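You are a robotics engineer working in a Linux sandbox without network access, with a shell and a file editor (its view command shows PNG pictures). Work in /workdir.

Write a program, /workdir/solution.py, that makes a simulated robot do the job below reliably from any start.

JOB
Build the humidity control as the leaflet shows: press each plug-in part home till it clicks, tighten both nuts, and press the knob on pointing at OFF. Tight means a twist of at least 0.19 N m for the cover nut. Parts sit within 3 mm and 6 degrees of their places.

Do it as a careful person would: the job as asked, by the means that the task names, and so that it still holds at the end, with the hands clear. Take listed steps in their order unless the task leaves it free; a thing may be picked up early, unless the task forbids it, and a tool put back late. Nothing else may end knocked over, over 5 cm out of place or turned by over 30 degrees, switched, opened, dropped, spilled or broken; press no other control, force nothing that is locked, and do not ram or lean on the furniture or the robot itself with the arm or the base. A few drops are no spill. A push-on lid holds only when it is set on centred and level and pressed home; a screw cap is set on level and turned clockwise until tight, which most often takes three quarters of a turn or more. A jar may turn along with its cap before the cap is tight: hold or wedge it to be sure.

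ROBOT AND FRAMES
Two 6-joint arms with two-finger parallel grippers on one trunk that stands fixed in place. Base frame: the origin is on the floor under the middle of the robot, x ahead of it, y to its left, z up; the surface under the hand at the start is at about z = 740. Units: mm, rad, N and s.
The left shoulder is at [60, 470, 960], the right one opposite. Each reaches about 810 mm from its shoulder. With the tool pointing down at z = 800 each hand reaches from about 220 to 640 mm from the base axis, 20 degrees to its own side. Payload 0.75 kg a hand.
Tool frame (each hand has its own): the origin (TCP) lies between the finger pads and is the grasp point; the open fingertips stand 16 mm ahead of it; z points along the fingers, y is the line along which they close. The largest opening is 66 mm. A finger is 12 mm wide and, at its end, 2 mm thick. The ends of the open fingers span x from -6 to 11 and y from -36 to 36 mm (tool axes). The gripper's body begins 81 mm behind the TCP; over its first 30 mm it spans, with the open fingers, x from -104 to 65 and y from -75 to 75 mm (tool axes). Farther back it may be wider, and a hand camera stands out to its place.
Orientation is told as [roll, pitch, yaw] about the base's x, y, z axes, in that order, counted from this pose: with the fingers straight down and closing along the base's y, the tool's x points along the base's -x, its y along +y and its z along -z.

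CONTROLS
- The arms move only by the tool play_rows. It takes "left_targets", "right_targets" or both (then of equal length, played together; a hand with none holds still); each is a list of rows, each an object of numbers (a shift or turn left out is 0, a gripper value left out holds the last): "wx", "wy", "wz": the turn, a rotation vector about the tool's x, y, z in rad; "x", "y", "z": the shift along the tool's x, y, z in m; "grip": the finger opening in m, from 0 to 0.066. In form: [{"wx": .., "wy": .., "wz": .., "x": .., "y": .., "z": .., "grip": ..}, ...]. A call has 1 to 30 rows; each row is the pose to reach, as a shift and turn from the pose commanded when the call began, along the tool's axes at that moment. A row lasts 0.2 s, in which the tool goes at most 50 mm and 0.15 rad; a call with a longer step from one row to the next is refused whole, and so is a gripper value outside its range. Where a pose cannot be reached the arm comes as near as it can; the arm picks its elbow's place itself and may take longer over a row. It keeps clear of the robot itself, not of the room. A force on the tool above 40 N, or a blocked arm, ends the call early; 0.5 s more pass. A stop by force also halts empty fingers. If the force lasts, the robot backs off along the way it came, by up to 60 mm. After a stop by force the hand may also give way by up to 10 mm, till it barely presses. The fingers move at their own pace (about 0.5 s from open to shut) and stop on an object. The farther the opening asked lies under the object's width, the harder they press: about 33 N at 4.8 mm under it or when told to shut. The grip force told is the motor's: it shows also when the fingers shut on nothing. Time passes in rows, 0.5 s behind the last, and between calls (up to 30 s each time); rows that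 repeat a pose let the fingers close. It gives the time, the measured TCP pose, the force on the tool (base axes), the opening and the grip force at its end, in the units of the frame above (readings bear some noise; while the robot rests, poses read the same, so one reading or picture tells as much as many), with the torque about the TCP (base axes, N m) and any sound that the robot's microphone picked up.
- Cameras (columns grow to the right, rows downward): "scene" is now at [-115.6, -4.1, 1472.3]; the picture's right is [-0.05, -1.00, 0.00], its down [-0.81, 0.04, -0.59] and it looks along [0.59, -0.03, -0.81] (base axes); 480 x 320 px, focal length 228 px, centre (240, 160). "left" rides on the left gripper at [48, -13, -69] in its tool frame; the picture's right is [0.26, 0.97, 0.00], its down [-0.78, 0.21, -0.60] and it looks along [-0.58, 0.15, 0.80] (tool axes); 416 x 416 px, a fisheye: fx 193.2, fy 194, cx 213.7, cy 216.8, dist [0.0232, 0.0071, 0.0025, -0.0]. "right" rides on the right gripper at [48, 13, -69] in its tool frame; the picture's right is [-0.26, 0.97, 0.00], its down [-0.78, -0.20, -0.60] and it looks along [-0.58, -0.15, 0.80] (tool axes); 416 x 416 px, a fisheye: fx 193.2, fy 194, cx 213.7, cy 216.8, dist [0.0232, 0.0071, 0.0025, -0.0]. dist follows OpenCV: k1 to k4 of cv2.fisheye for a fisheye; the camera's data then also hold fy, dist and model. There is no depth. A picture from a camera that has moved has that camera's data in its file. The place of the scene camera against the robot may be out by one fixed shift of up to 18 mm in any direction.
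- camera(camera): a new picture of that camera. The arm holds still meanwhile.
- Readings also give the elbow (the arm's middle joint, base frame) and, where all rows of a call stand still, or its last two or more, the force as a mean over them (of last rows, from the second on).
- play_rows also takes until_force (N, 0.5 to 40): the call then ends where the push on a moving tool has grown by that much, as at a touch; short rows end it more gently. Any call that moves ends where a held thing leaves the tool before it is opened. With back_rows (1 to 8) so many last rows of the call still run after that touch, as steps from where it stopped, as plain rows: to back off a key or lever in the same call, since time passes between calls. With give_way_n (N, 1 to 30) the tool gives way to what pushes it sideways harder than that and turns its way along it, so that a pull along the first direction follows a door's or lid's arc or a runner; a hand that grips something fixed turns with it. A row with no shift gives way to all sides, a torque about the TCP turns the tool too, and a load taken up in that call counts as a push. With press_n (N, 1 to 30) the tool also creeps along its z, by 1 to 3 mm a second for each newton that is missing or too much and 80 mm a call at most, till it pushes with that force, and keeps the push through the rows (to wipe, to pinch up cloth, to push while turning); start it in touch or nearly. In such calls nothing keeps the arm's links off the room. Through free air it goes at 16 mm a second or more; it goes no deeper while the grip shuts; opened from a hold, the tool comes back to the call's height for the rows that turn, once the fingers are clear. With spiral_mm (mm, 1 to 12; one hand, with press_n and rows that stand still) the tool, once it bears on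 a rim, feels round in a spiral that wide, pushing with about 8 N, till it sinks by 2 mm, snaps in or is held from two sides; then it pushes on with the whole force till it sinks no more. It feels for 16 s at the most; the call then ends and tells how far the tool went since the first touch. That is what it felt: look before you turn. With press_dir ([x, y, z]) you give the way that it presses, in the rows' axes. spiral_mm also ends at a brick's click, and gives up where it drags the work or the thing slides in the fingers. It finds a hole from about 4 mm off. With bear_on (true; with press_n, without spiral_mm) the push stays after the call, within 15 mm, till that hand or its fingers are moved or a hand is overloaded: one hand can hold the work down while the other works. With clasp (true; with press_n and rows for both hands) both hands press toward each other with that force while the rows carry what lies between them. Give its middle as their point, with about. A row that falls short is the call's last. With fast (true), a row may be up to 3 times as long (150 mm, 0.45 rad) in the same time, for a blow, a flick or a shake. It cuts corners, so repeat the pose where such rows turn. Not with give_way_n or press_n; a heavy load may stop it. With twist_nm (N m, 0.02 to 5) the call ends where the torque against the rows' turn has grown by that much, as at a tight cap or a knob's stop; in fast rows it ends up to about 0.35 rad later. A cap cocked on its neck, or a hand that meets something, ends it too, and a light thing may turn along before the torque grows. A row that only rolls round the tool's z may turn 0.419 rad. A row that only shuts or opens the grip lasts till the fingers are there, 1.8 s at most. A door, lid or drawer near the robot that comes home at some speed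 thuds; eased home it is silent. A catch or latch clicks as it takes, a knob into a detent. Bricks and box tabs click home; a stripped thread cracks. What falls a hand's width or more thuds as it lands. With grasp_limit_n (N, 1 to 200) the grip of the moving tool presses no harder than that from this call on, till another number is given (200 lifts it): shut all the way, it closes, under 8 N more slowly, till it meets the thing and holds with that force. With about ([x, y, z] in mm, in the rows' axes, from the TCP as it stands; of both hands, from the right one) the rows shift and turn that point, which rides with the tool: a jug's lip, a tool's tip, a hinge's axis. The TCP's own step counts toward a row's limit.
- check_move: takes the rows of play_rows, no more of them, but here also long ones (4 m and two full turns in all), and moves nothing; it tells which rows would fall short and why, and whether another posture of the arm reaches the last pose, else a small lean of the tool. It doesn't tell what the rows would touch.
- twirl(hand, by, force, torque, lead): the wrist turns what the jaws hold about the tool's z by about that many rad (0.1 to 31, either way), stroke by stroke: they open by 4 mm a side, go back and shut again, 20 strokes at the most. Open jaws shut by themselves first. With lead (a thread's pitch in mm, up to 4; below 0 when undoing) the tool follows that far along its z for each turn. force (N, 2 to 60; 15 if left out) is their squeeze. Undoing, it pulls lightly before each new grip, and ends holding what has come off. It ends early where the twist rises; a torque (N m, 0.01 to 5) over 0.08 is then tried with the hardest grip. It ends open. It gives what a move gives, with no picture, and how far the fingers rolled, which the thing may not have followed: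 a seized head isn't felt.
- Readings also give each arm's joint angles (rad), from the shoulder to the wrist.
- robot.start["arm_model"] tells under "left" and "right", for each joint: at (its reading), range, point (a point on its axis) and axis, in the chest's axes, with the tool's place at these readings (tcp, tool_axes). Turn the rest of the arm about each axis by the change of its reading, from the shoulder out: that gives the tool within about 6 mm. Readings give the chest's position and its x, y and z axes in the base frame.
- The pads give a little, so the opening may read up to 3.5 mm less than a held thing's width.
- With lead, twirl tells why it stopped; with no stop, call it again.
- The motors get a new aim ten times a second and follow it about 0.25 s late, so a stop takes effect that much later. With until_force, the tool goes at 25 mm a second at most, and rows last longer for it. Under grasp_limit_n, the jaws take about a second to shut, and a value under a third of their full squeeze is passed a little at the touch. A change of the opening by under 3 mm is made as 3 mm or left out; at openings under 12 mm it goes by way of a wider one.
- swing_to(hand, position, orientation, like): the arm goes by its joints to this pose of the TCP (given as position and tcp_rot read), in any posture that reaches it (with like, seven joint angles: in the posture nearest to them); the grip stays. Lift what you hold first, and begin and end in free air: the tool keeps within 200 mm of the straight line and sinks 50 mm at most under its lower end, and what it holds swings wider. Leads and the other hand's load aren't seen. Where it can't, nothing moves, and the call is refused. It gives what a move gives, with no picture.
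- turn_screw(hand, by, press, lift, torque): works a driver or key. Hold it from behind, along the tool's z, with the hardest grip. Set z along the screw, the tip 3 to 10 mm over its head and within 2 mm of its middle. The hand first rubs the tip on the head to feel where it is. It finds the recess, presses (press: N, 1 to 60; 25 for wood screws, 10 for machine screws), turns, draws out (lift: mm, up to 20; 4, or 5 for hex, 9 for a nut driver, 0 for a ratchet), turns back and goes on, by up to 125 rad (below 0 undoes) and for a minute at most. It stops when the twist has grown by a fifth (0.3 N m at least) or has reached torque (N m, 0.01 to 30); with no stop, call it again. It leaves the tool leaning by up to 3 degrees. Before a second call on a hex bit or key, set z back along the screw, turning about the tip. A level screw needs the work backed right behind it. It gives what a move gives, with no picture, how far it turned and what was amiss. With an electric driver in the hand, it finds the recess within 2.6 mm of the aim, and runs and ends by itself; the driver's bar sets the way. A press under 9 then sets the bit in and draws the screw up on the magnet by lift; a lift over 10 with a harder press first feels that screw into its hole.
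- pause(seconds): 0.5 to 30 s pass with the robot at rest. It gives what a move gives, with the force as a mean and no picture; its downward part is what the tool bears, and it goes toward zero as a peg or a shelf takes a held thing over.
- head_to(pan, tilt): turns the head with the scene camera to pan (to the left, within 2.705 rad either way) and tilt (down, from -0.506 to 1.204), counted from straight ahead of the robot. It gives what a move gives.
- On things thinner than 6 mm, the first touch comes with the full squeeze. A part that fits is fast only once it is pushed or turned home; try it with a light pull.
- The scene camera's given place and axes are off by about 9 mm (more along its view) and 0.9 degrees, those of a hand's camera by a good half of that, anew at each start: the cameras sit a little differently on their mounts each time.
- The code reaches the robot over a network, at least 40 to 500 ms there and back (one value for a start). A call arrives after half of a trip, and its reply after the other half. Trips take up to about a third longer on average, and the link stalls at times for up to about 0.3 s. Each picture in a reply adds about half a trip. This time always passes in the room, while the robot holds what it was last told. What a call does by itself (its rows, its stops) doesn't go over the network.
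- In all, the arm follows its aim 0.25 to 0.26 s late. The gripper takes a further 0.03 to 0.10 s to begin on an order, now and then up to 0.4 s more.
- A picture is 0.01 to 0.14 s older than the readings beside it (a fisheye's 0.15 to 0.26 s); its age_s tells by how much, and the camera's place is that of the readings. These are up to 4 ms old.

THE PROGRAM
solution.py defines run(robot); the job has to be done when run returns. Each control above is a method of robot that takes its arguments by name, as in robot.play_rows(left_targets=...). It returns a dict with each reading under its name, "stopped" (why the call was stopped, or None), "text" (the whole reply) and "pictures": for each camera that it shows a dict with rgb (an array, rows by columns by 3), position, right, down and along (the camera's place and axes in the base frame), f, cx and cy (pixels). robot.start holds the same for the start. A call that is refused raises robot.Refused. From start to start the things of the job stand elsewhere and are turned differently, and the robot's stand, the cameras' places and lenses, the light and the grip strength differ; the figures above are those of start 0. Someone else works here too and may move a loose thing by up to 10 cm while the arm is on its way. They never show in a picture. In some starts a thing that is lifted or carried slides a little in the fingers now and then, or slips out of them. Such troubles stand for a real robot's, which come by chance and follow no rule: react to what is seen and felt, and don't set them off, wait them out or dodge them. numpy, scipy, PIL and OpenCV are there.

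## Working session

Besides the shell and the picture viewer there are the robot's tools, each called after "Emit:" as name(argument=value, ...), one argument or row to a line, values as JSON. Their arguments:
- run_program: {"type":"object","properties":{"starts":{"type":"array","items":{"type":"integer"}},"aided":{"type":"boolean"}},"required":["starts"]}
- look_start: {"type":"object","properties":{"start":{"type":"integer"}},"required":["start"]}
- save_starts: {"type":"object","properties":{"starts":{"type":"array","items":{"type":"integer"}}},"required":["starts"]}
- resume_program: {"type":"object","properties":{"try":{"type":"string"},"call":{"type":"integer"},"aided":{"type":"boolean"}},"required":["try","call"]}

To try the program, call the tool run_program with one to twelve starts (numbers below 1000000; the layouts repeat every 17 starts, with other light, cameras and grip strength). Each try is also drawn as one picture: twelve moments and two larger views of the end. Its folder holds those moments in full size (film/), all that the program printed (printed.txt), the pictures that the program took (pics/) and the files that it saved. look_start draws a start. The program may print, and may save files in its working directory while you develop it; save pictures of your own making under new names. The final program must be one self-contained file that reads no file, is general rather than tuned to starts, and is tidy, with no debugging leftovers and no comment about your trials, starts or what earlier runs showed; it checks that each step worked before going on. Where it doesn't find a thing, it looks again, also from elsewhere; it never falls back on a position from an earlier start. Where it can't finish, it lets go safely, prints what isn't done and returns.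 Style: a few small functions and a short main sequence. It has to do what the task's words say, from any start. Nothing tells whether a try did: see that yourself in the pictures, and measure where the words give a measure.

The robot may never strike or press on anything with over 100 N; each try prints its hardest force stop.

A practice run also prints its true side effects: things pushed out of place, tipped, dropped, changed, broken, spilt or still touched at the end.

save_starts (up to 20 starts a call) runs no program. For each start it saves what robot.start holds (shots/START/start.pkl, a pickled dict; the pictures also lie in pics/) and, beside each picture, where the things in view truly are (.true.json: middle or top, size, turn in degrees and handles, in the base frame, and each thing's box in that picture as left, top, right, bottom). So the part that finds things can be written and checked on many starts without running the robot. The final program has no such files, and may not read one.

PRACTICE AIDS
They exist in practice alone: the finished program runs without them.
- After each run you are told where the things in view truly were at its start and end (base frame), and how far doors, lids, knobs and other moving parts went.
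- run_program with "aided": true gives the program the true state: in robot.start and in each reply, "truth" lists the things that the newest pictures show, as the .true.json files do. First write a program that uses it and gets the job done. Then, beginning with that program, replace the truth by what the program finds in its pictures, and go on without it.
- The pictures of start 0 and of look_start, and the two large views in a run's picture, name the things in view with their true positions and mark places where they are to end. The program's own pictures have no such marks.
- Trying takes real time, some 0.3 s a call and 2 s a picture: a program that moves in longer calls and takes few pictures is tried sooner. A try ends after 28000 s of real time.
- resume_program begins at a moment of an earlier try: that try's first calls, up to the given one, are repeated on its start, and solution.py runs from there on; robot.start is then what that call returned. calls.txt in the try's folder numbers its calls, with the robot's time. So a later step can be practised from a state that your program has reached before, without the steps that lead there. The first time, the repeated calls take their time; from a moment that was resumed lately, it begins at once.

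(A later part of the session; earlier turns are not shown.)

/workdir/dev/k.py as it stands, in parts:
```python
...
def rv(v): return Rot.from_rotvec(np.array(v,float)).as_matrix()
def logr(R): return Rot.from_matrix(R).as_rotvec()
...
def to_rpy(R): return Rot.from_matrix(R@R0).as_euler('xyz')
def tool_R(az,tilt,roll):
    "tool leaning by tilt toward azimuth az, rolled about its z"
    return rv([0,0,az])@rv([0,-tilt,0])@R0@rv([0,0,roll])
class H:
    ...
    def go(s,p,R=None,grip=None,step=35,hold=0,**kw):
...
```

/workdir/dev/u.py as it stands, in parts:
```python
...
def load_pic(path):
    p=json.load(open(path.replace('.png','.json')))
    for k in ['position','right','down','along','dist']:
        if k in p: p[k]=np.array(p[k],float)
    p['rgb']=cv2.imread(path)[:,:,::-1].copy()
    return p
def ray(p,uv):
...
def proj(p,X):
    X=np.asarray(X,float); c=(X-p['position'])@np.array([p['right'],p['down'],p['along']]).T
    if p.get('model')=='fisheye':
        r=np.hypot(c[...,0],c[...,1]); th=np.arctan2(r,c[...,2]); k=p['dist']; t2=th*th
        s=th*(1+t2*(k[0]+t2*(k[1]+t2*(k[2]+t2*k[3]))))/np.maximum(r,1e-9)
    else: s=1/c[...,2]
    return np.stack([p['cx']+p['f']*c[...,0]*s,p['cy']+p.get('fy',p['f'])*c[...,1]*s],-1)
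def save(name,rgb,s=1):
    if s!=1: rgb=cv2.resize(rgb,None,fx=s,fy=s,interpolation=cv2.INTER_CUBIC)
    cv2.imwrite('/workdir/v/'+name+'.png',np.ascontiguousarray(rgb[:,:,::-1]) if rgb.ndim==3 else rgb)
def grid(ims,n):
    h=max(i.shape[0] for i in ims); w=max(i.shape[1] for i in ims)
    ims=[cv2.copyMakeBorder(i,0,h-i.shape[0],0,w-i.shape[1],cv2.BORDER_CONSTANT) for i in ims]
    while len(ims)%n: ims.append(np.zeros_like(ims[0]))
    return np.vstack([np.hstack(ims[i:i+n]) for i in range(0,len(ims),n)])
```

View /workdir/v/a.png

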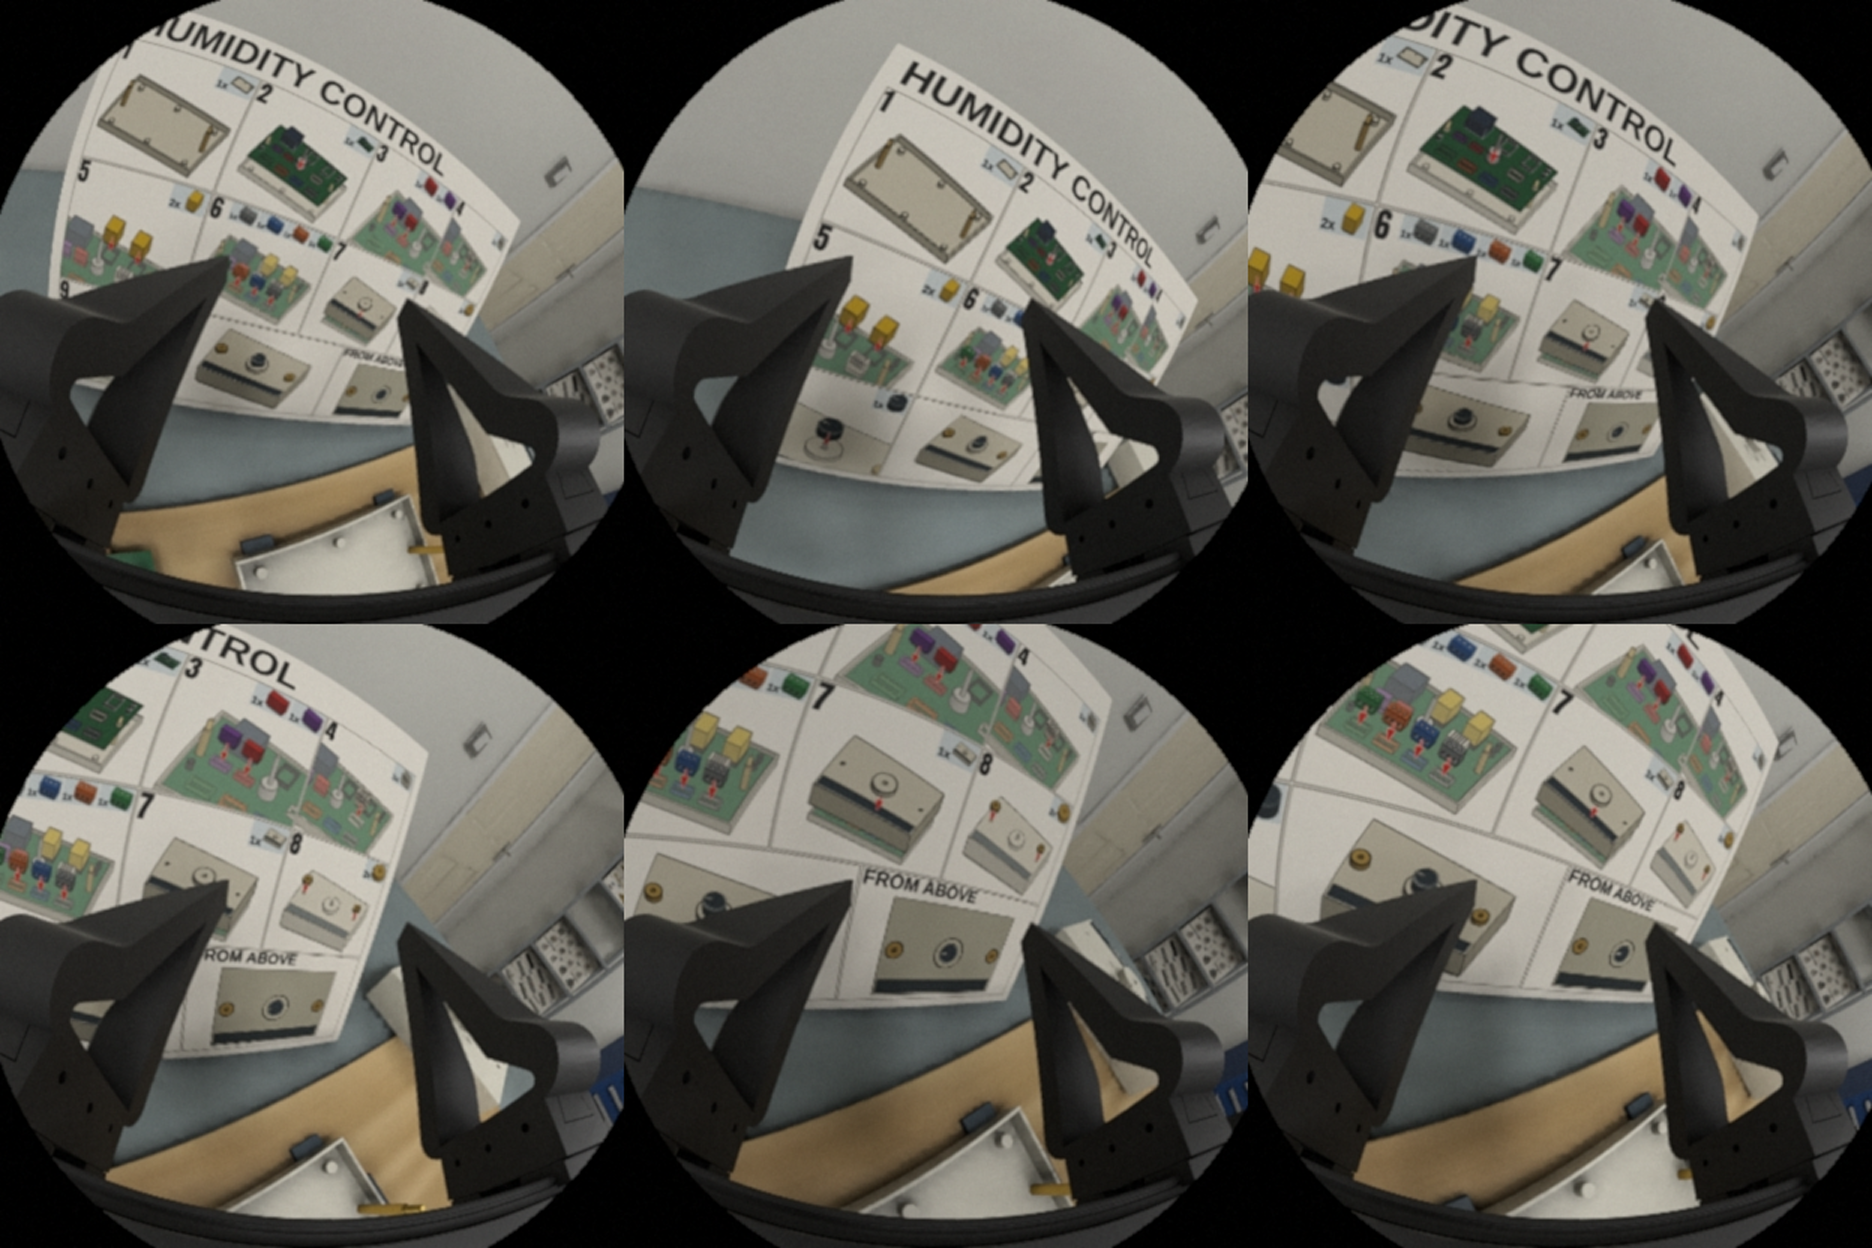

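```bash
cd /workdir; cat >> dev/k.py <<'EOF'
SH={'left':np.array([60.,470,960]),'right':np.array([60.,-470,960])}
L1,L2,L3,A0=305.8,300.,199.7,0.1963
QLO=np.array([-3.054,-1.815,.035,-3.054,-1.833,-3.054]); QHI=np.array([3.054,1.2217,3.107,3.054,2.199,3.054])
def fk(side,q):
    s=-1 if side=='left' else 1
    Rb=rv([0,0,s*q[0]])
    el=SH[side]+Rb@[L1*np.sin(q[1]+A0),0,L1*np.cos(q[1]+A0)]
    Rf=Rb@rv([0,q[1]+q[2],0]); w=el+Rf[:,2]*L2
    R=Rf@rv([0,0,s*q[3]])@rv([0,q[4],0])@rv([0,0,s*q[5]])
    return w+R[:,2]*L3,R,el,w
def ik(side,p,R,flip=False):
    s=-1 if side=='left' else 1
    w=p-R[:,2]*L3-SH[side]; az=np.arctan2(w[1],w[0]); d=np.linalg.norm(w)
    if d>=L1+L2: return None
    up=np.arctan2(np.hypot(w[0],w[1]),w[2])-np.arccos((L1*L1+d*d-L2*L2)/(2*L1*d))
    fo=up+np.arccos((d*d-L1*L1-L2*L2)/(2*L1*L2))
    M=(rv([0,0,az])@rv([0,fo,0])).T@R
    a,b,c=Rot.from_matrix(M).as_euler('ZYZ')
    if flip: a,b,c=a-np.sign(a)*np.pi,-b,c-np.sign(c)*np.pi
    return np.array([s*az,up-A0,fo-up+A0,s*a,b,s*c])
def margin(q): return -1 if q is None else min((q-QLO).min(),(QHI-q).min())
EOF
cd dev; python3 -c "
from k import *
import pickle
d=pickle.load(open('../shots/0/start.pkl','rb'))
for s in ['left','right']:
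    q=np.delete(d[s+'_joint angles'],2); p,R,el,w=fk(s,q); print(p,to_rpy(R),el,d[s+'_position'],d[s+'_tcp_rot']); print(ik(s,p,R),q)
print(fk('left',[0.499, 0.016, 1.78, 0.038, 0.866, -0.065])[:2],tool_R(-.55,.5,0))
print(fk('left',[0.49, 0.389,  1.674, -0.463, -0.133, -1.049])[:2],tool_R(-.55,1.2,1.5))
"

```

```text
[ 327.73517418  131.22202022 1031.51245506] [ 0.01360365  0.0108611  -0.00492612] [ 143.88754635  363.85311972 1234.24324855] [328.0, 131.3, 1031.7] [0.014, 0.009, -0.003]
[9.02000000e-01 2.62000000e-01 1.31900000e+00 1.11022302e-16
 1.57800000e+00 8.97000000e-01] [0.902 0.262 1.319 0.    1.578 0.897]
[ 258.81819443 -127.3777283  1082.75803734] [-0.01141901  0.00900688  0.004188  ] [ 110.73566977 -382.76858986 1248.66972979] [258.7, -127.5, 1082.6] [-0.012, 0.009, 0.003]
[1.044 0.14  1.318 0.002 1.698 1.04 ] [1.044 0.14  1.318 0.002 1.698 1.04 ]
(array([ 451.5094985 ,  250.04371947, 1014.87958426]), array([[-0.75844109,  0.52111761,  0.39141224],
       [ 0.45930278,  0.85345607, -0.24627969],
       [-0.46239384, -0.0070119 , -0.88664693]])) [[-0.74816065  0.52268723  0.40872203]
 [ 0.4587012   0.85252452 -0.25058961]
 [-0.47942554  0.         -0.87758256]]
(array([ 600.56595463,  168.26348589, 1000.47030581]), array([[ 0.49742445,  0.35325758,  0.79232443],
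       [ 0.86385212, -0.11794888, -0.48974235],
       [-0.07955142,  0.92806096, -0.36383297]])) [[ 0.49952583  0.34511846  0.79458618]
 [ 0.86378655 -0.12862012 -0.48716493]
 [-0.06592984  0.92970432 -0.36235775]]
```

Emit:
save_starts(
  starts=[17,34,20,1000],
)

```text
shots/17: start.pkl, pics/000_scene.true.json, pics/000_right.true.json, pics/000_left.true.json
shots/34: start.pkl, pics/000_scene.true.json, pics/000_right.true.json, pics/000_left.true.json
shots/20: start.pkl, pics/000_scene.true.json, pics/000_right.true.json, pics/000_left.true.json
shots/1000: start.pkl, pics/000_scene.true.json, pics/000_right.true.json, pics/000_left.true.json
```

```bash
cd /workdir; python3 -c "
import json,pickle
for i in [0,17,34,3,20,14,1000]:
    print('---',i, end=' ')
    d=pickle.load(open(f'shots/{i}/start.pkl','rb')); print(d['left_position'],d['right_position'],d['chest position'],{c:(p['f'],p['cx'],p['cy'],p.get('dist'),p['rgb'].shape) for c,p in d['pictures'].items()})
    print([(t['name'][:6],[int(c) for c in t['centre']],int(t['yaw'])) for t in json.load(open(f'shots/{i}/pics/000_scene.true.json'))['things']][:7])
"; pip list 2>/dev/null | head -40; which gcc g++ cc
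```

```text
--- 0 [328.0, 131.3, 1031.7] [258.7, -127.5, 1082.6] [0.3, -0.1, 959.9] {'scene': (227.5, 240.0, 160.0, None, (320, 480, 3)), 'right': (193.2, 213.7, 216.8, array([ 0.0232,  0.0071,  0.0025, -0.    ]), (416, 416, 3)), 'left': (193.2, 213.7, 216.8, array([ 0.0232,  0.0071,  0.0025, -0.    ]), (416, 416, 3))}
[('circui', [540, 295, 796], -90), ('contro', [599, -290, 781], 6), ('plug-i', [330, 274, 763], 74), ('plug-i', [403, 250, 763], 20), ('purple', [375, 185, 764], -90), ('red fu', [416, 403, 756], 2), ('humidi', [392, -7, 759], -146)]
--- 17 [378.5, 175.7, 1002.1] [336.6, -102.3, 993.8] [0.1, 0.2, 960.1] {'scene': (211.8, 240.0, 160.0, None, (320, 480, 3)), 'right': (193.2, 213.7, 216.8, array([ 0.0232,  0.0071,  0.0025, -0.    ]), (416, 416, 3)), 'left': (193.2, 213.7, 216.8, array([ 0.0232,  0.0071,  0.0025, -0.    ]), (416, 416, 3))}
[('circui', [540, 295, 796], -90), ('contro', [599, -290, 781], 6), ('plug-i', [330, 274, 763], 74), ('plug-i', [402, 250, 763], 20), ('purple', [375, 185, 764], -90), ('red fu', [416, 403, 756], 2), ('humidi', [392, -7, 759], -146)]
--- 34 [329.0, 128.9, 1027.4] [320.6, -146.3, 1054.8] [0.0, -0.1, 960.1] {'scene': (189.5, 240.0, 160.0, None, (320, 480, 3)), 'right': (193.2, 213.7, 216.8, array([ 0.0232,  0.0071,  0.0025, -0.    ]), (416, 416, 3)), 'left': (193.2, 213.7, 216.8, array([ 0.0232,  0.0071,  0.0025, -0.    ]), (416, 416, 3))}
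[('circui', [540, 295, 796], -90), ('contro', [599, -290, 781], 6), ('plug-i', [330, 274, 763], 74), ('plug-i', [403, 250, 763], 20), ('purple', [375, 185, 764], -90), ('red fu', [416, 403, 756], 2), ('humidi', [392, -7, 759], -146)]
--- 3 [328.4, 130.4, 1054.6] [362.7, -206.8, 1019.0] [0.0, 0.1, 960.0] {'scene': (225.4, 240.0, 160.0, None, (320, 480, 3)), 'right': (193.2, 213.7, 216.8, array([ 0.0232,  0.0071,  0.0025, -0.    ]), (416, 416, 3)), 'left': (193.2, 213.7, 216.8, array([ 0.0232,  0.0071,  0.0025, -0.    ]), (416, 416, 3))}
[('circui', [590, 245, 796], -90), ('contro', [590, -265, 783], -90), ('plug-i', [452, 342, 763], -37), ('plug-i', [604, 119, 763], 63), ('purple', [425, 135, 764], -90), ('red fu', [371, -40, 756], 89), ('humidi', [533, 120, 759], 131)]
--- 20 [332.5, 119.4, 1050.0] [370.9, -190.5, 1005.0] [0.1, -0.1, 960.1] {'scene': (192.2, 240.0, 160.0, None, (320, 480, 3)), 'right': (193.2, 213.7, 216.8, array([ 0.0232,  0.0071,  0.0025, -0.    ]), (416, 416, 3)), 'left': (193.2, 213.7, 216.8, array([ 0.0232,  0.0071,  0.0025, -0.    ]), (416, 416, 3))}
[('circui', [590, 245, 796], -90), ('contro', [590, -265, 783], -90), ('plug-i', [452, 342, 763], -37), ('plug-i', [604, 119, 763], 63), ('purple', [425, 135, 764], -90), ('red fu', [371, -40, 756], 89), ('humidi', [533, 120, 759], 131)]
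--- 14 [259.9, 128.0, 1089.4] [270.1, -102.0, 1065.1] [0.0, 0.1, 959.9] {'scene': (240.9, 240.0, 160.0, None, (320, 480, 3)), 'right': (193.2, 213.7, 216.8, array([ 0.0232,  0.0071,  0.0025, -0.    ]), (416, 416, 3)), 'left': (193.2, 213.7, 216.8, array([ 0.0232,  0.0071,  0.0025, -0.    ]), (416, 416, 3))}
[('circui', [540, 295, 796], -90), ('contro', [556, -290, 783], -64), ('plug-i', [620, 161, 763], -31), ('plug-i', [320, 127, 763], -175), ('purple', [455, 168, 756], 129), ('red fu', [418, 274, 756], 17), ('humidi', [417, 141, 759], 22)]
--- 1000 [326.8, 133.7, 993.8] [318.2, -152.9, 1020.1] [0.1, 0.1, 959.9] {'scene': (243.5, 240.0, 160.0, None, (320, 480, 3)), 'right': (193.2, 213.7, 216.8, array([ 0.0232,  0.0071,  0.0025, -0.    ]), (416, 416, 3)), 'left': (193.2, 213.7, 216.8, array([ 0.0232,  0.0071,  0.0025, -0.    ]), (416, 416, 3))}
[('circui', [540, 295, 796], -90), ('contro', [556, -290, 783], -64), ('plug-i', [620, 161, 763], -31), ('plug-i', [320, 127, 763], -175), ('purple', [455, 168, 756], 129), ('red fu', [418, 274, 756], 17), ('humidi', [417, 141, 759], 22)]which: no gcc in (/usr/local/sbin:/usr/local/bin:/usr/sbin:/usr/bin:/sbin:/bin)
which: no g++ in (/usr/local/sbin:/usr/local/bin:/usr/sbin:/usr/bin:/sbin:/bin)
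which: no cc in (/usr/local/sbin:/usr/local/bin:/usr/sbin:/usr/bin:/sbin:/bin)
```

```bash
cd /workdir; cat >> dev/k.py <<'EOF'
CAM={'left':np.array([48.,-13,-69]),'right':np.array([48.,13,-69])}
BODY=np.array([(x,y,16) for x in(-6,11) for y in(-38,38)]+[(x,y,z) for x in(-104,65) for y in(-75,75) for z in(-81,-111)]+[(62,0,-60)],float)
def low(p,R): return (p+BODY@R.T)[:,2].min()
def view_pose(side,T,dist,az,tilt,roll,zmin,dirn=(-.2,0,1)):
    R=tool_R(az,tilt,roll); d=np.array(dirn,float); d/=np.linalg.norm(d)
    while True:
        p=np.array(T,float)-R@(CAM[side]+d*dist)
        if low(p,R)>=zmin: return p,R
        dist+=2
def okpose(side,p,R): return margin(ik(side,p,R))>0.03
def shoot(h,T,dist,az,tilt,roll,zmin,up=900,**k):
    p,R=view_pose(h.side,T,dist,az,tilt,roll,zmin,**k)
    if not okpose(h.side,p,R): print('skip',T,az,tilt,roll); return
    ang=np.linalg.norm(logr(h.R.T@R))
    if ang>0.3 or np.linalg.norm(p-h.p)>80:
        a=h.p+[0,0,max(0,up-low(h.p,h.R))]; b=p+[0,0,max(0,up-low(p,R))]
        h.go(a)
        if ang>1.7:
            h.last=h.r.swing_to(hand=h.side,position=list(b),orientation=list(to_rpy(R)),like=list(np.insert(ik(h.side,b,R),2,0))); h.p,h.R=b,R
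        else: h.go(b,R)
    h.go(p,R,hold=2)
    return h.r.camera(camera=h.side)
EOF
cat dev/k.py > solution.py; cat >> solution.py <<'EOF'
def run(robot):
    print(robot.start['truth'])
    L=H(robot,'left'); Rt=H(robot,'right')
    Rt.go([250,-400,1000])
    P=np.array([540,295,765])
    for off,az,tl,ro in [((0,0),0,.1,0),((-35,50),0,0,0),((-35,0),0,0,0),((-35,-50),0,0.1,0),((30,-50),0,0.1,0),((30,0),0,0.1,0),((30,55),0,0,0),((0,50),0,.7,0),((0,-40),0,.7,0),((0,0),-1.2,.7,0),((0,-40),-1.2,.7,0),((0,0),1.0,.6,0),((-20,0),0,.9,0)]:
        r=shoot(L,P+[*off,0],100,az,tl,ro,845)
    print(r['truth'])
    for T in [(330,274,763),(403,250,763),(375,185,764),(416,403,756),(392,-7,759),(358,70,762)]:
        a0=np.arctan2(T[1]-470,T[0]-60)
        for da,tl,ro in [(0,0,0),(0,.75,0),(-1.3,.7,0),(1.3,.7,0),(0,-.5,0)]:
            shoot(L,T,70,a0+da,tl,ro,790,up=850)
    for off,az,tl in [((0,50),-.7,.3),((0,0),-.7,.4),((0,60),-1.3,.7),((0,40),0,.8),((0,-40),-.7,.7)]:
        shoot(L,np.array([515,40,765])+[*off,0],100,az,tl,0,845)
    L.go([350,350,1000])
    for T in [(320,-180,758),(340,-30,758),(409,-249,758),(404,-98,758),(424,-318,758),(276,-300,746)]:
        a0=np.arctan2(T[1]+470,T[0]-60)
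        for da,tl,ro in [(0,0,0),(0,.75,0),(-1.3,.7,0),(1.3,.7,0),(0,-.5,0)]:
            shoot(Rt,T,70,a0+da,tl,ro,790,up=850)
    for off,az,tl in [((0,0),0,0),((-50,0),0,0),((0,0),0,.7),((0,0),1.2,.7),((40,0),.3,.3),((0,0),-.8,.7)]:
        shoot(Rt,np.array([599,-290,810])+[*off,0],100,az,tl,0,840)
EOF
```

```text
(no output)
```

Emit:
run_program(
  starts=[0],
  aided=true,
)

```text
start 0: the program ran to its end; ended at 354 s after 268 calls; force stops 0; side effects: none; picture: runs/005_start0/film.png
truly, at the start (base frame, mm): circuit board middle [540.0, 295.0, 796.0], turned -90.0 degrees; control cover middle [599.0, -290.0, 781.0], turned 6.0 degrees; plug-in relay middle [330.0, 274.0, 763.0], turned 74.0 degrees; plug-in relay middle [403.0, 250.0, 763.0], turned 20.0 degrees; purple fuse middle [375.0, 185.0, 764.0], turned -90.0 degrees; red fuse middle [416.0, 403.0, 756.0], turned 2.0 degrees; humidity sensor middle [392.0, -7.0, 759.0], turned -146.0 degrees; green terminal plug middle [320.0, -180.0, 758.0], turned -120.0 degrees; orange terminal plug middle [340.0, -30.0, 758.0], turned 19.0 degrees; blue terminal plug middle [409.0, -249.0, 758.0], turned -117.0 degrees; grey terminal plug middle [404.0, -98.0, 758.0], turned 60.0 degrees; cover nut middle [424.0, -318.0, 758.0], turned 8.0 degrees; cover nut middle [276.0, -300.0, 746.0], turned 165.0 degrees; control knob middle [358.0, 70.0, 762.0], turned -96.0 degrees; control kit board middle [470.0, 40.0, 750.0], turned -90.0 degrees; control case middle [515.0, 40.0, 787.0], turned -90.0 degrees
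truly, at the end (base frame, mm): circuit board middle [540.0, 295.0, 796.0], turned -90.0 degrees; control cover middle [599.0, -290.0, 781.0], turned 6.0 degrees; plug-in relay middle [330.0, 274.0, 763.0], turned 74.0 degrees; plug-in relay middle [403.0, 250.0, 763.0], turned 20.0 degrees; red fuse middle [416.0, 403.0, 756.0], turned 2.0 degrees; humidity sensor middle [392.0, -7.0, 759.0], turned -146.0 degrees; green terminal plug middle [320.0, -180.0, 758.0], turned -120.0 degrees; orange terminal plug middle [340.0, -30.0, 758.0], turned 19.0 degrees; blue terminal plug middle [409.0, -249.0, 758.0], turned -117.0 degrees; grey terminal plug middle [404.0, -98.0, 758.0], turned 60.0 degrees; cover nut middle [424.0, -318.0, 758.0], turned 8.0 degrees; cover nut middle [276.0, -300.0, 746.0], turned 165.0 degrees; control knob middle [358.0, 70.0, 762.0], turned -96.0 degrees; control case middle [515.0, 40.0, 787.0], turned -90.0 degrees; control kit board middle [470.0, 40.0, 750.0], turned -90.0 degrees; humidity control leaflet middle [797.0, 54.0, 873.0], turned -102.0 degrees
-0.026] None
right t 327.4 cmd [ 326.7 -276.6  916.9] err [ -3.3  -1.6 -12.5] [-1.2  2.  -0.1] F [-1.1, 0.9, -3.1] q [0.637, 0.372, 0.0, 1.693, -0.01, 1.618, -0.028] None
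right t 329.9 cmd [ 623.9 -303.   916. ] err [-5.9  0.7 -7.3] [-0.3  1.1  0.6] F [-5.8, -1.7, 0.5] q [0.291, 1.084, 0.0, 0.283, 0.0, 1.796, 0.281] None
right t 331.4 cmd [ 623.9 -303.   856.7] err [-10.4  -0.8 -23.9] [-0.8  2.7  0.6] F [14.6, 5.6, -1.5] q [0.291, 1.045, 0.0, 0.613, 0.0, 1.534, 0.279] None
right t 333.0 cmd [ 573.9 -303.   856.7] err [ -9.3  -3.4 -20.1] [-0.8  2.7  0.5] F [10.0, 2.8, -0.9] q [0.312, 0.789, 0.0, 1.096, 0.0, 1.306, 0.304] None
right t 334.2 cmd [ 573.9 -303.   916. ] err [ -8.6  -3.3 -23.7] [-0.9  3.   0.4] F [1.3, 0.1, -2.8] q [0.312, 0.74, 0.0, 0.998, 0.002, 1.459, 0.305] None
right t 336.2 cmd [ 589.5 -303.   919.3] err [ -5.9  -2.7 -19. ] [-0.8  2.4 -0. ] F [7.2, 2.0, -1.4] q [0.393, 0.417, 0.0, 1.684, -0.548, 0.487, 0.803] None
right t 337.6 cmd [ 589.5 -303.   860.5] err [-5.4 -2.  -5.6] [-0.3  0.7  0.3] F [0.6, 0.4, 2.0] q [0.394, 0.496, 0.0, 1.745, -0.792, 0.353, 1.066] None
right t 338.8 cmd [ 589.5 -303.   919.3] err [ -9.5  -2.7 -26.4] [-1.1  2.6  0.5] F [0.5, -0.3, -3.4] q [0.394, 0.421, 0.0, 1.707, -0.569, 0.468, 0.819] None
right t 341.7 cmd [ 607.7 -303.6  919.3] err [-7.9 -0.6 -9.6] [-0.5  1.5  0.2] F [-7.1, -0.3, -0.2] q [0.094, 0.606, 0.0, 1.333, 0.738, 1.014, -1.443] None
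right t 343.1 cmd [ 607.7 -303.6  860.5] err [-5.8 -1.  -4.8] [-0.4  0.8  0.8] F [1.7, 0.1, 2.4] q [0.093, 0.691, 0.0, 1.375, 0.806, 0.922, -1.574] None
right t 344.3 cmd [ 607.7 -303.6  919.3] err [ -8.2  -1.5 -25.6] [-0.6  2.9  0.4] F [-0.4, -0.1, -2.9] q [0.091, 0.641, 0.0, 1.326, 0.742, 1.018, -1.452] None
right t 346.7 cmd [ 653.3 -299.2  918.5] err [ -7.7  -1.7 -11. ] [-0.4  1.2  0.5] F [-11.1, -2.6, -1.7] q [0.278, 0.798, 0.0, 0.864, 0.01, 1.203, -0.035] None
right t 348.1 cmd [ 653.3 -299.2  860.2] err [-6.5 -1.5 -6.1] [-0.3  0.9  0.5] F [1.2, -0.2, 2.4] q [0.278, 0.841, 0.0, 0.963, 0.009, 1.054, -0.035] None
right t 349.4 cmd [ 653.3 -299.2  918.5] err [-10.1  -2.3 -32.6] [-0.9  3.2  0.3] F [0.0, -0.1, -3.0] q [0.279, 0.831, 0.0, 0.871, 0.009, 1.199, -0.03] None
right t 352.0 cmd [ 583.  -292.2  919.3] err [-6.3 -1.8 -8.4] [-0.2  1.2  0.4] F [-4.4, -2.0, 0.4] q [0.559, 0.628, 0.0, 1.292, -0.738, 1.18, 1.621] None
right t 353.4 cmd [ 583.  -292.2  860.5] err [-5.7 -1.1 -5. ] [-0.3  0.8 -0. ] F [1.5, 0.2, 2.1] q [0.56, 0.714, 0.0, 1.337, -0.787, 1.089, 1.737] None
```

```bash
cd /workdir/dev; head -c 1200 ../runs/005_start0/printed.txt; echo; grep skip ../runs/005_start0/printed.txt; ls ../runs/005_start0/pics/*.png | xargs -n1 basename | tr '\n' ' '; python3 -c "
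from u import *
import glob
fs=sorted(glob.glob('../runs/005_start0/pics/*_left.png'))[1:]
ims=[]
for f in fs:
    im=load_pic(f)['rgb']; cv2.putText(im,f[-12:-9],(5,20),0,.7,(255,255,0),2); ims.append(im)
save('a',grid(ims[:12],4),1.15)
"
```

```text
[{'name': 'circuit board', 'centre': [540.0, 295.0, 796.0], 'size': [190.0, 120.0, 72.0], 'yaw': -90.0, 'tilt': 0, 'foot_top_z': [760.0, 832.0]}, {'name': 'control cover', 'centre': [599.0, -290.0, 781.0], 'size': [208.0, 138.0, 63.0], 'yaw': 6.0, 'tilt': 5, 'foot_top_z': [740.0, 822.0]}, {'name': 'plug-in relay', 'centre': [330.0, 274.0, 763.0], 'size': [22.0, 28.0, 35.0], 'yaw': 74.0, 'tilt': 90, 'foot_top_z': [752.0, 774.0]}, {'name': 'plug-in relay', 'centre': [403.0, 250.0, 763.0], 'size': [22.0, 28.0, 35.0], 'yaw': 20.0, 'tilt': 90, 'foot_top_z': [752.0, 774.0]}, {'name': 'purple fuse', 'centre': [375.0, 185.0, 764.0], 'size': [22.0, 9.0, 24.0], 'yaw': -90.0, 'tilt': 0, 'foot_top_z': [752.0, 776.0]}, {'name': 'red fuse', 'centre': [416.0, 403.0, 756.0], 'size': [22.0, 9.0, 24.0], 'yaw': 2.0, 'tilt': 90, 'foot_top_z': [752.0, 761.0]}, {'name': 'humidity sensor', 'centre': [392.0, -7.0, 759.0], 'size': [26.0, 14.0, 32.0], 'yaw': -146.0, 'tilt': 90, 'foot_top_z': [752.0, 766.0]}, {'name': 'green terminal plug', 'centre': [320.0, -180.0, 758.0], 'size': [28.0, 13.0, 26.0], 'yaw': -120.0, 'tilt': 90, 'foot_top_z': [752.0, 765.0]}, {'name': 'orange terminal plug', 'centre': [340.0,
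skip (330, 274, 763) -0.6279148410729755 0.75 0
skip (403, 250, 763) -0.5703053362897972 0.75 0
skip (375, 185, 764) -0.7354397676755056 0.75 0
skip (416, 403, 756) -0.18602626089725924 0.75 0
skip (392, -7, 759) -0.9627486757082937 0 0
skip (392, -7, 759) -0.9627486757082937 -0.5 0
skip (358, 70, 762) -0.9305029054763345 -0.5 0
skip (320, -180, 758) 0.8398896196381795 0.75 0
skip (340, -30, 758) 1.0040671092713902 -0.5 0
skip (409, -249, 758) 0.5645012226954058 0.75 0
skip (404, -98, 758) 0.8244843920338968 -0.5 0
skip (424, -318, 758) 0.39557115074280663 0.75 0
skip (276, -300, 746) 0.6667865645367114 0.75 0
000_left.png 000_right.png 000_scene.png 006_left.png 008_left.png 010_left.png 013_left.png 015_left.png 017_left.png 019_left.png 024_left.png 029_left.png 034_left.png 036_left.png 041_left.png 046_left.png 051_left.png 056_left.png 061_left.png 066_left.png 071_left.png 076_left.png 081_left.png 086_left.png 091_left.png 096_left.png 101_left.png 105_left.png 110_left.png 115_left.png 120_left.png 124_left.png 129_left.png 134_left.png 139_left.png 143_left.png 148_left.png 153_left.png 157_left.png 162_left.png 164_left.png 168_left.png 173_left.png 177_left.png 183_right.png 187_right.png 192_right.png 196_right.png 200_right.png 205_right.png 209_right.png 214_right.png 218_right.png 222_right.png 227_right.png 231_right.png 236_right.png 240_right.png 244_right.png 249_right.png 253_right.png 257_right.png 262_right.png 266_right.png 270_right.png 275_right.png 279_right.png 283_right.png 288_right.png 290_right.png 294_right.png 298_right.png 302_right.png 307_right.png 
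```

View /workdir/v/a.png

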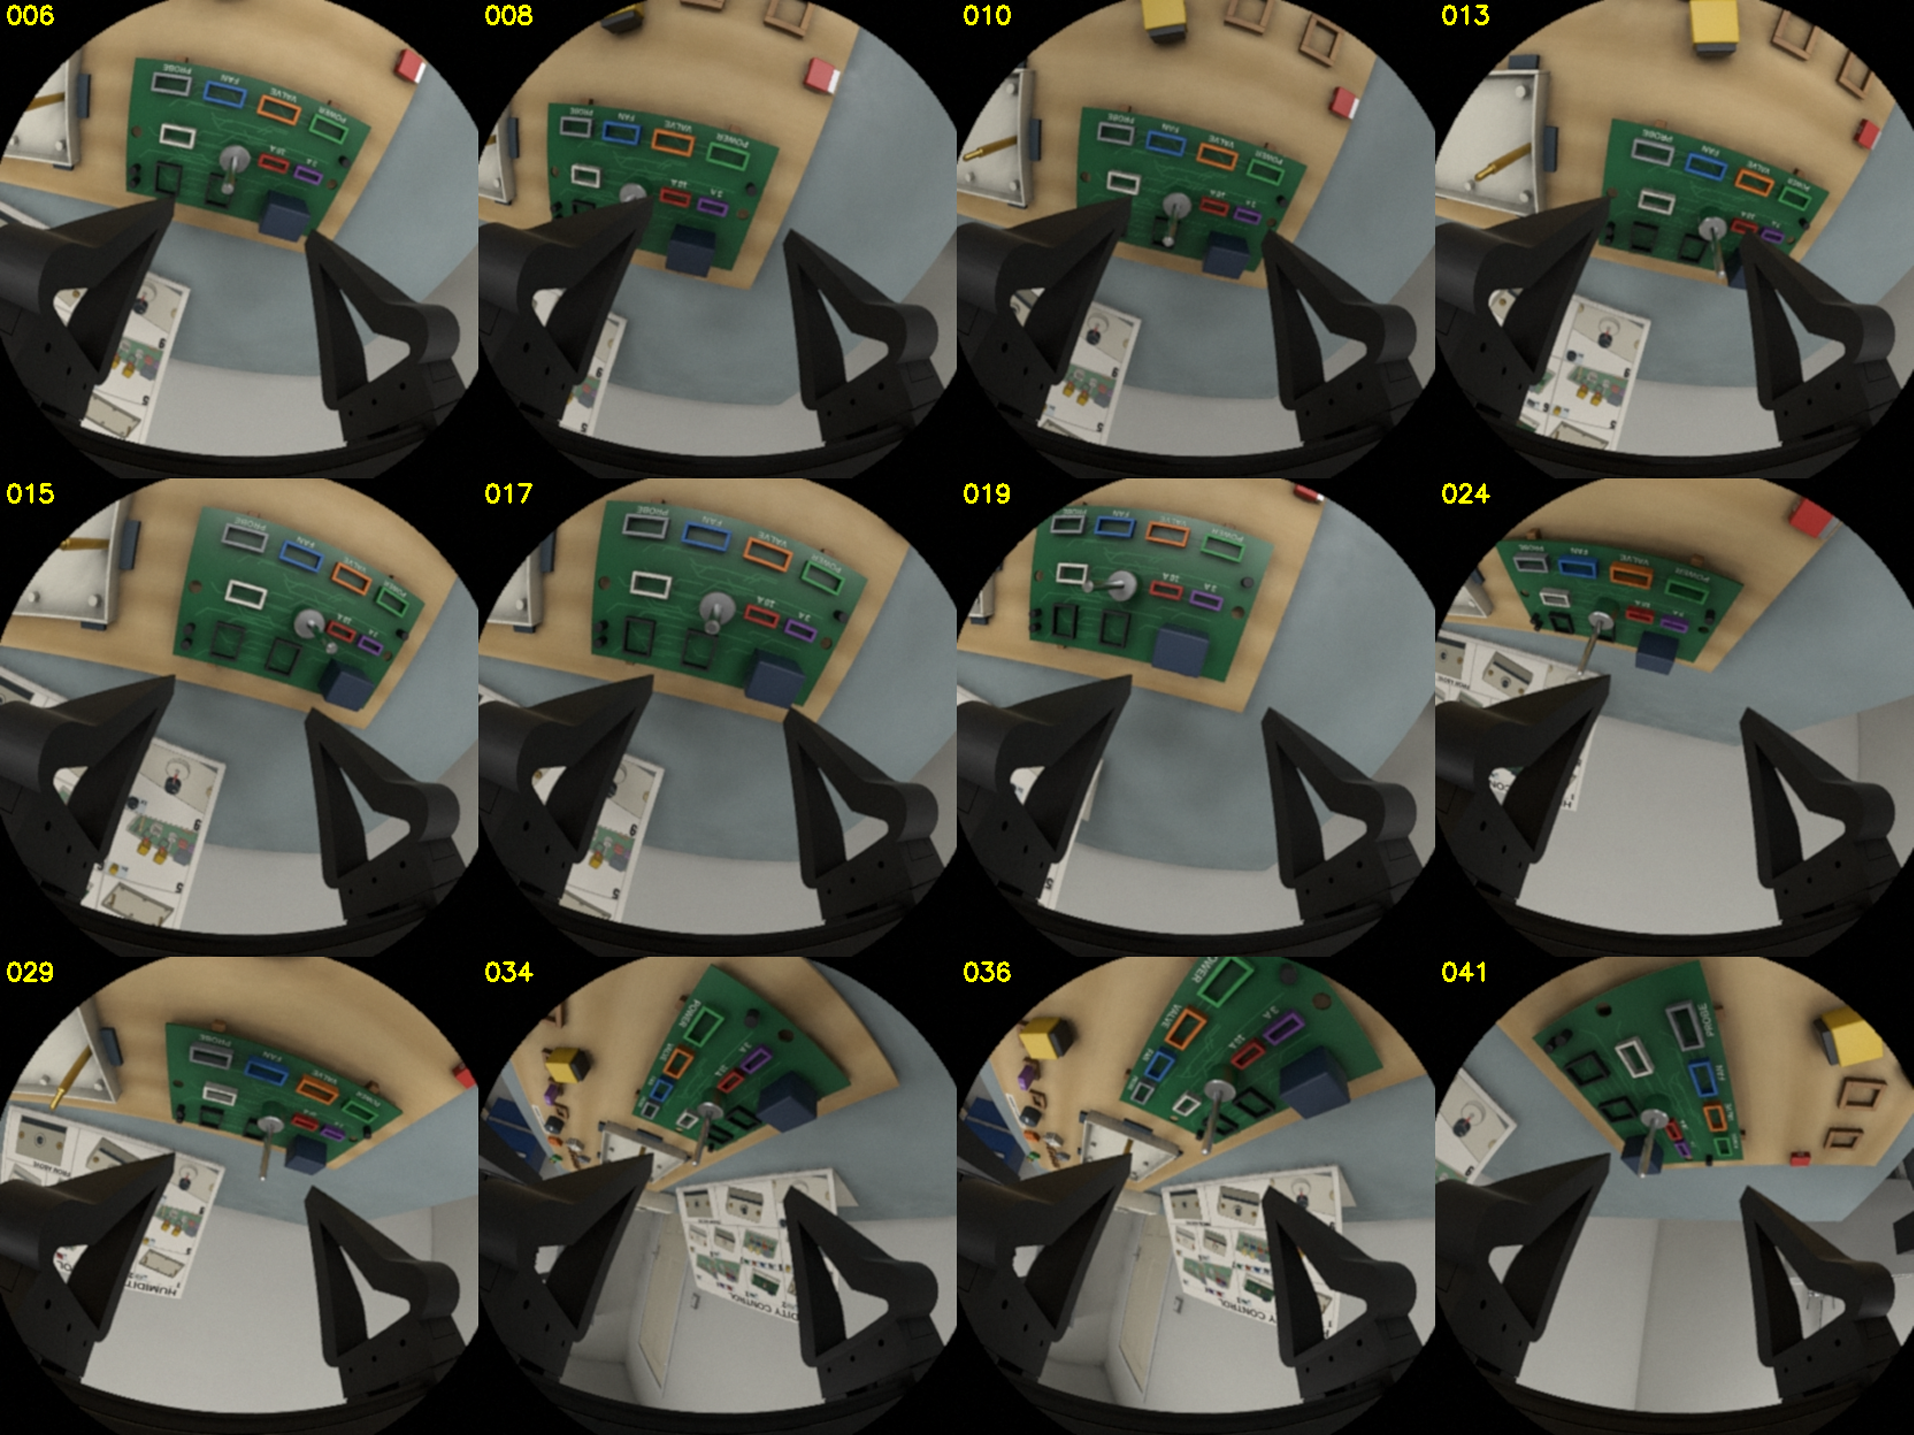

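```bash
cd /workdir/dev; cat >> u.py <<'EOF'
def virt(p,T,half,n,up=(0,0,1)):
    "pinhole view from the picture's place, aimed at T, spanning +-half mm there"
    a=np.array(T,float)-p['position']; d=np.linalg.norm(a); a/=d
    up=np.array(up,float)
    if abs(a@up)>.97: up=np.array([1.,0,0])
    r=np.cross(a,up); r/=np.linalg.norm(r); dn=np.cross(a,r)
    q=dict(position=p['position'],right=r,down=dn,along=a,f=n/2/half*d,cx=(n-1)/2,cy=(n-1)/2)
    uv=np.stack(np.meshgrid(np.arange(n),np.arange(n)),-1).reshape(-1,2)
    m=proj(p,p['position']+ray(q,uv)).reshape(n,n,2).astype(np.float32)
    q['rgb']=cv2.remap(p['rgb'],m[...,0],m[...,1],cv2.INTER_CUBIC)
    return q
def bright(im,g=1.5): return np.clip(255*(im/255.)**.8*g**.5,0,255).astype(np.uint8)
def label(im,t):
    im=np.ascontiguousarray(im); cv2.putText(im,str(t),(3,14),0,.5,(255,255,0),1); return im
EOF
python3 -c "
from u import *
D='../runs/005_start0/pics/'
S=[('left',(330,274,763),[51,56,61,66]),('left',(403,250,763),[71,76,81,86]),('left',(375,185,764),[91,96,101,105]),('left',(416,403,756),[110,115,120,124]),('left',(392,-7,759),[129,134,139]),('left',(358,70,762),[143,148,153,157])]
ims=[]
for s,T,ns in S:
    for n in ns: ims.append(label(bright(virt(load_pic(D+f'{n:03d}_{s}.png'),T,36,300)['rgb']),n))
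save('a',grid(ims,6))
S=[('right',(320,-180,758),[183,187,192,196]),('right',(340,-30,758),[200,205,209,214]),('right',(409,-249,758),[218,222,227,231]),('right',(404,-98,758),[236,240,244,249]),('right',(424,-318,758),[253,257,262,266]),('right',(276,-300,746),[270,275,279,283])]
ims=[]
for s,T,ns in S:
    for n in ns: ims.append(label(bright(virt(load_pic(D+f'{n:03d}_{s}.png'),T,32,300)['rgb']),n))
save('b',grid(ims,6))
"
```

```text
(no output)
```

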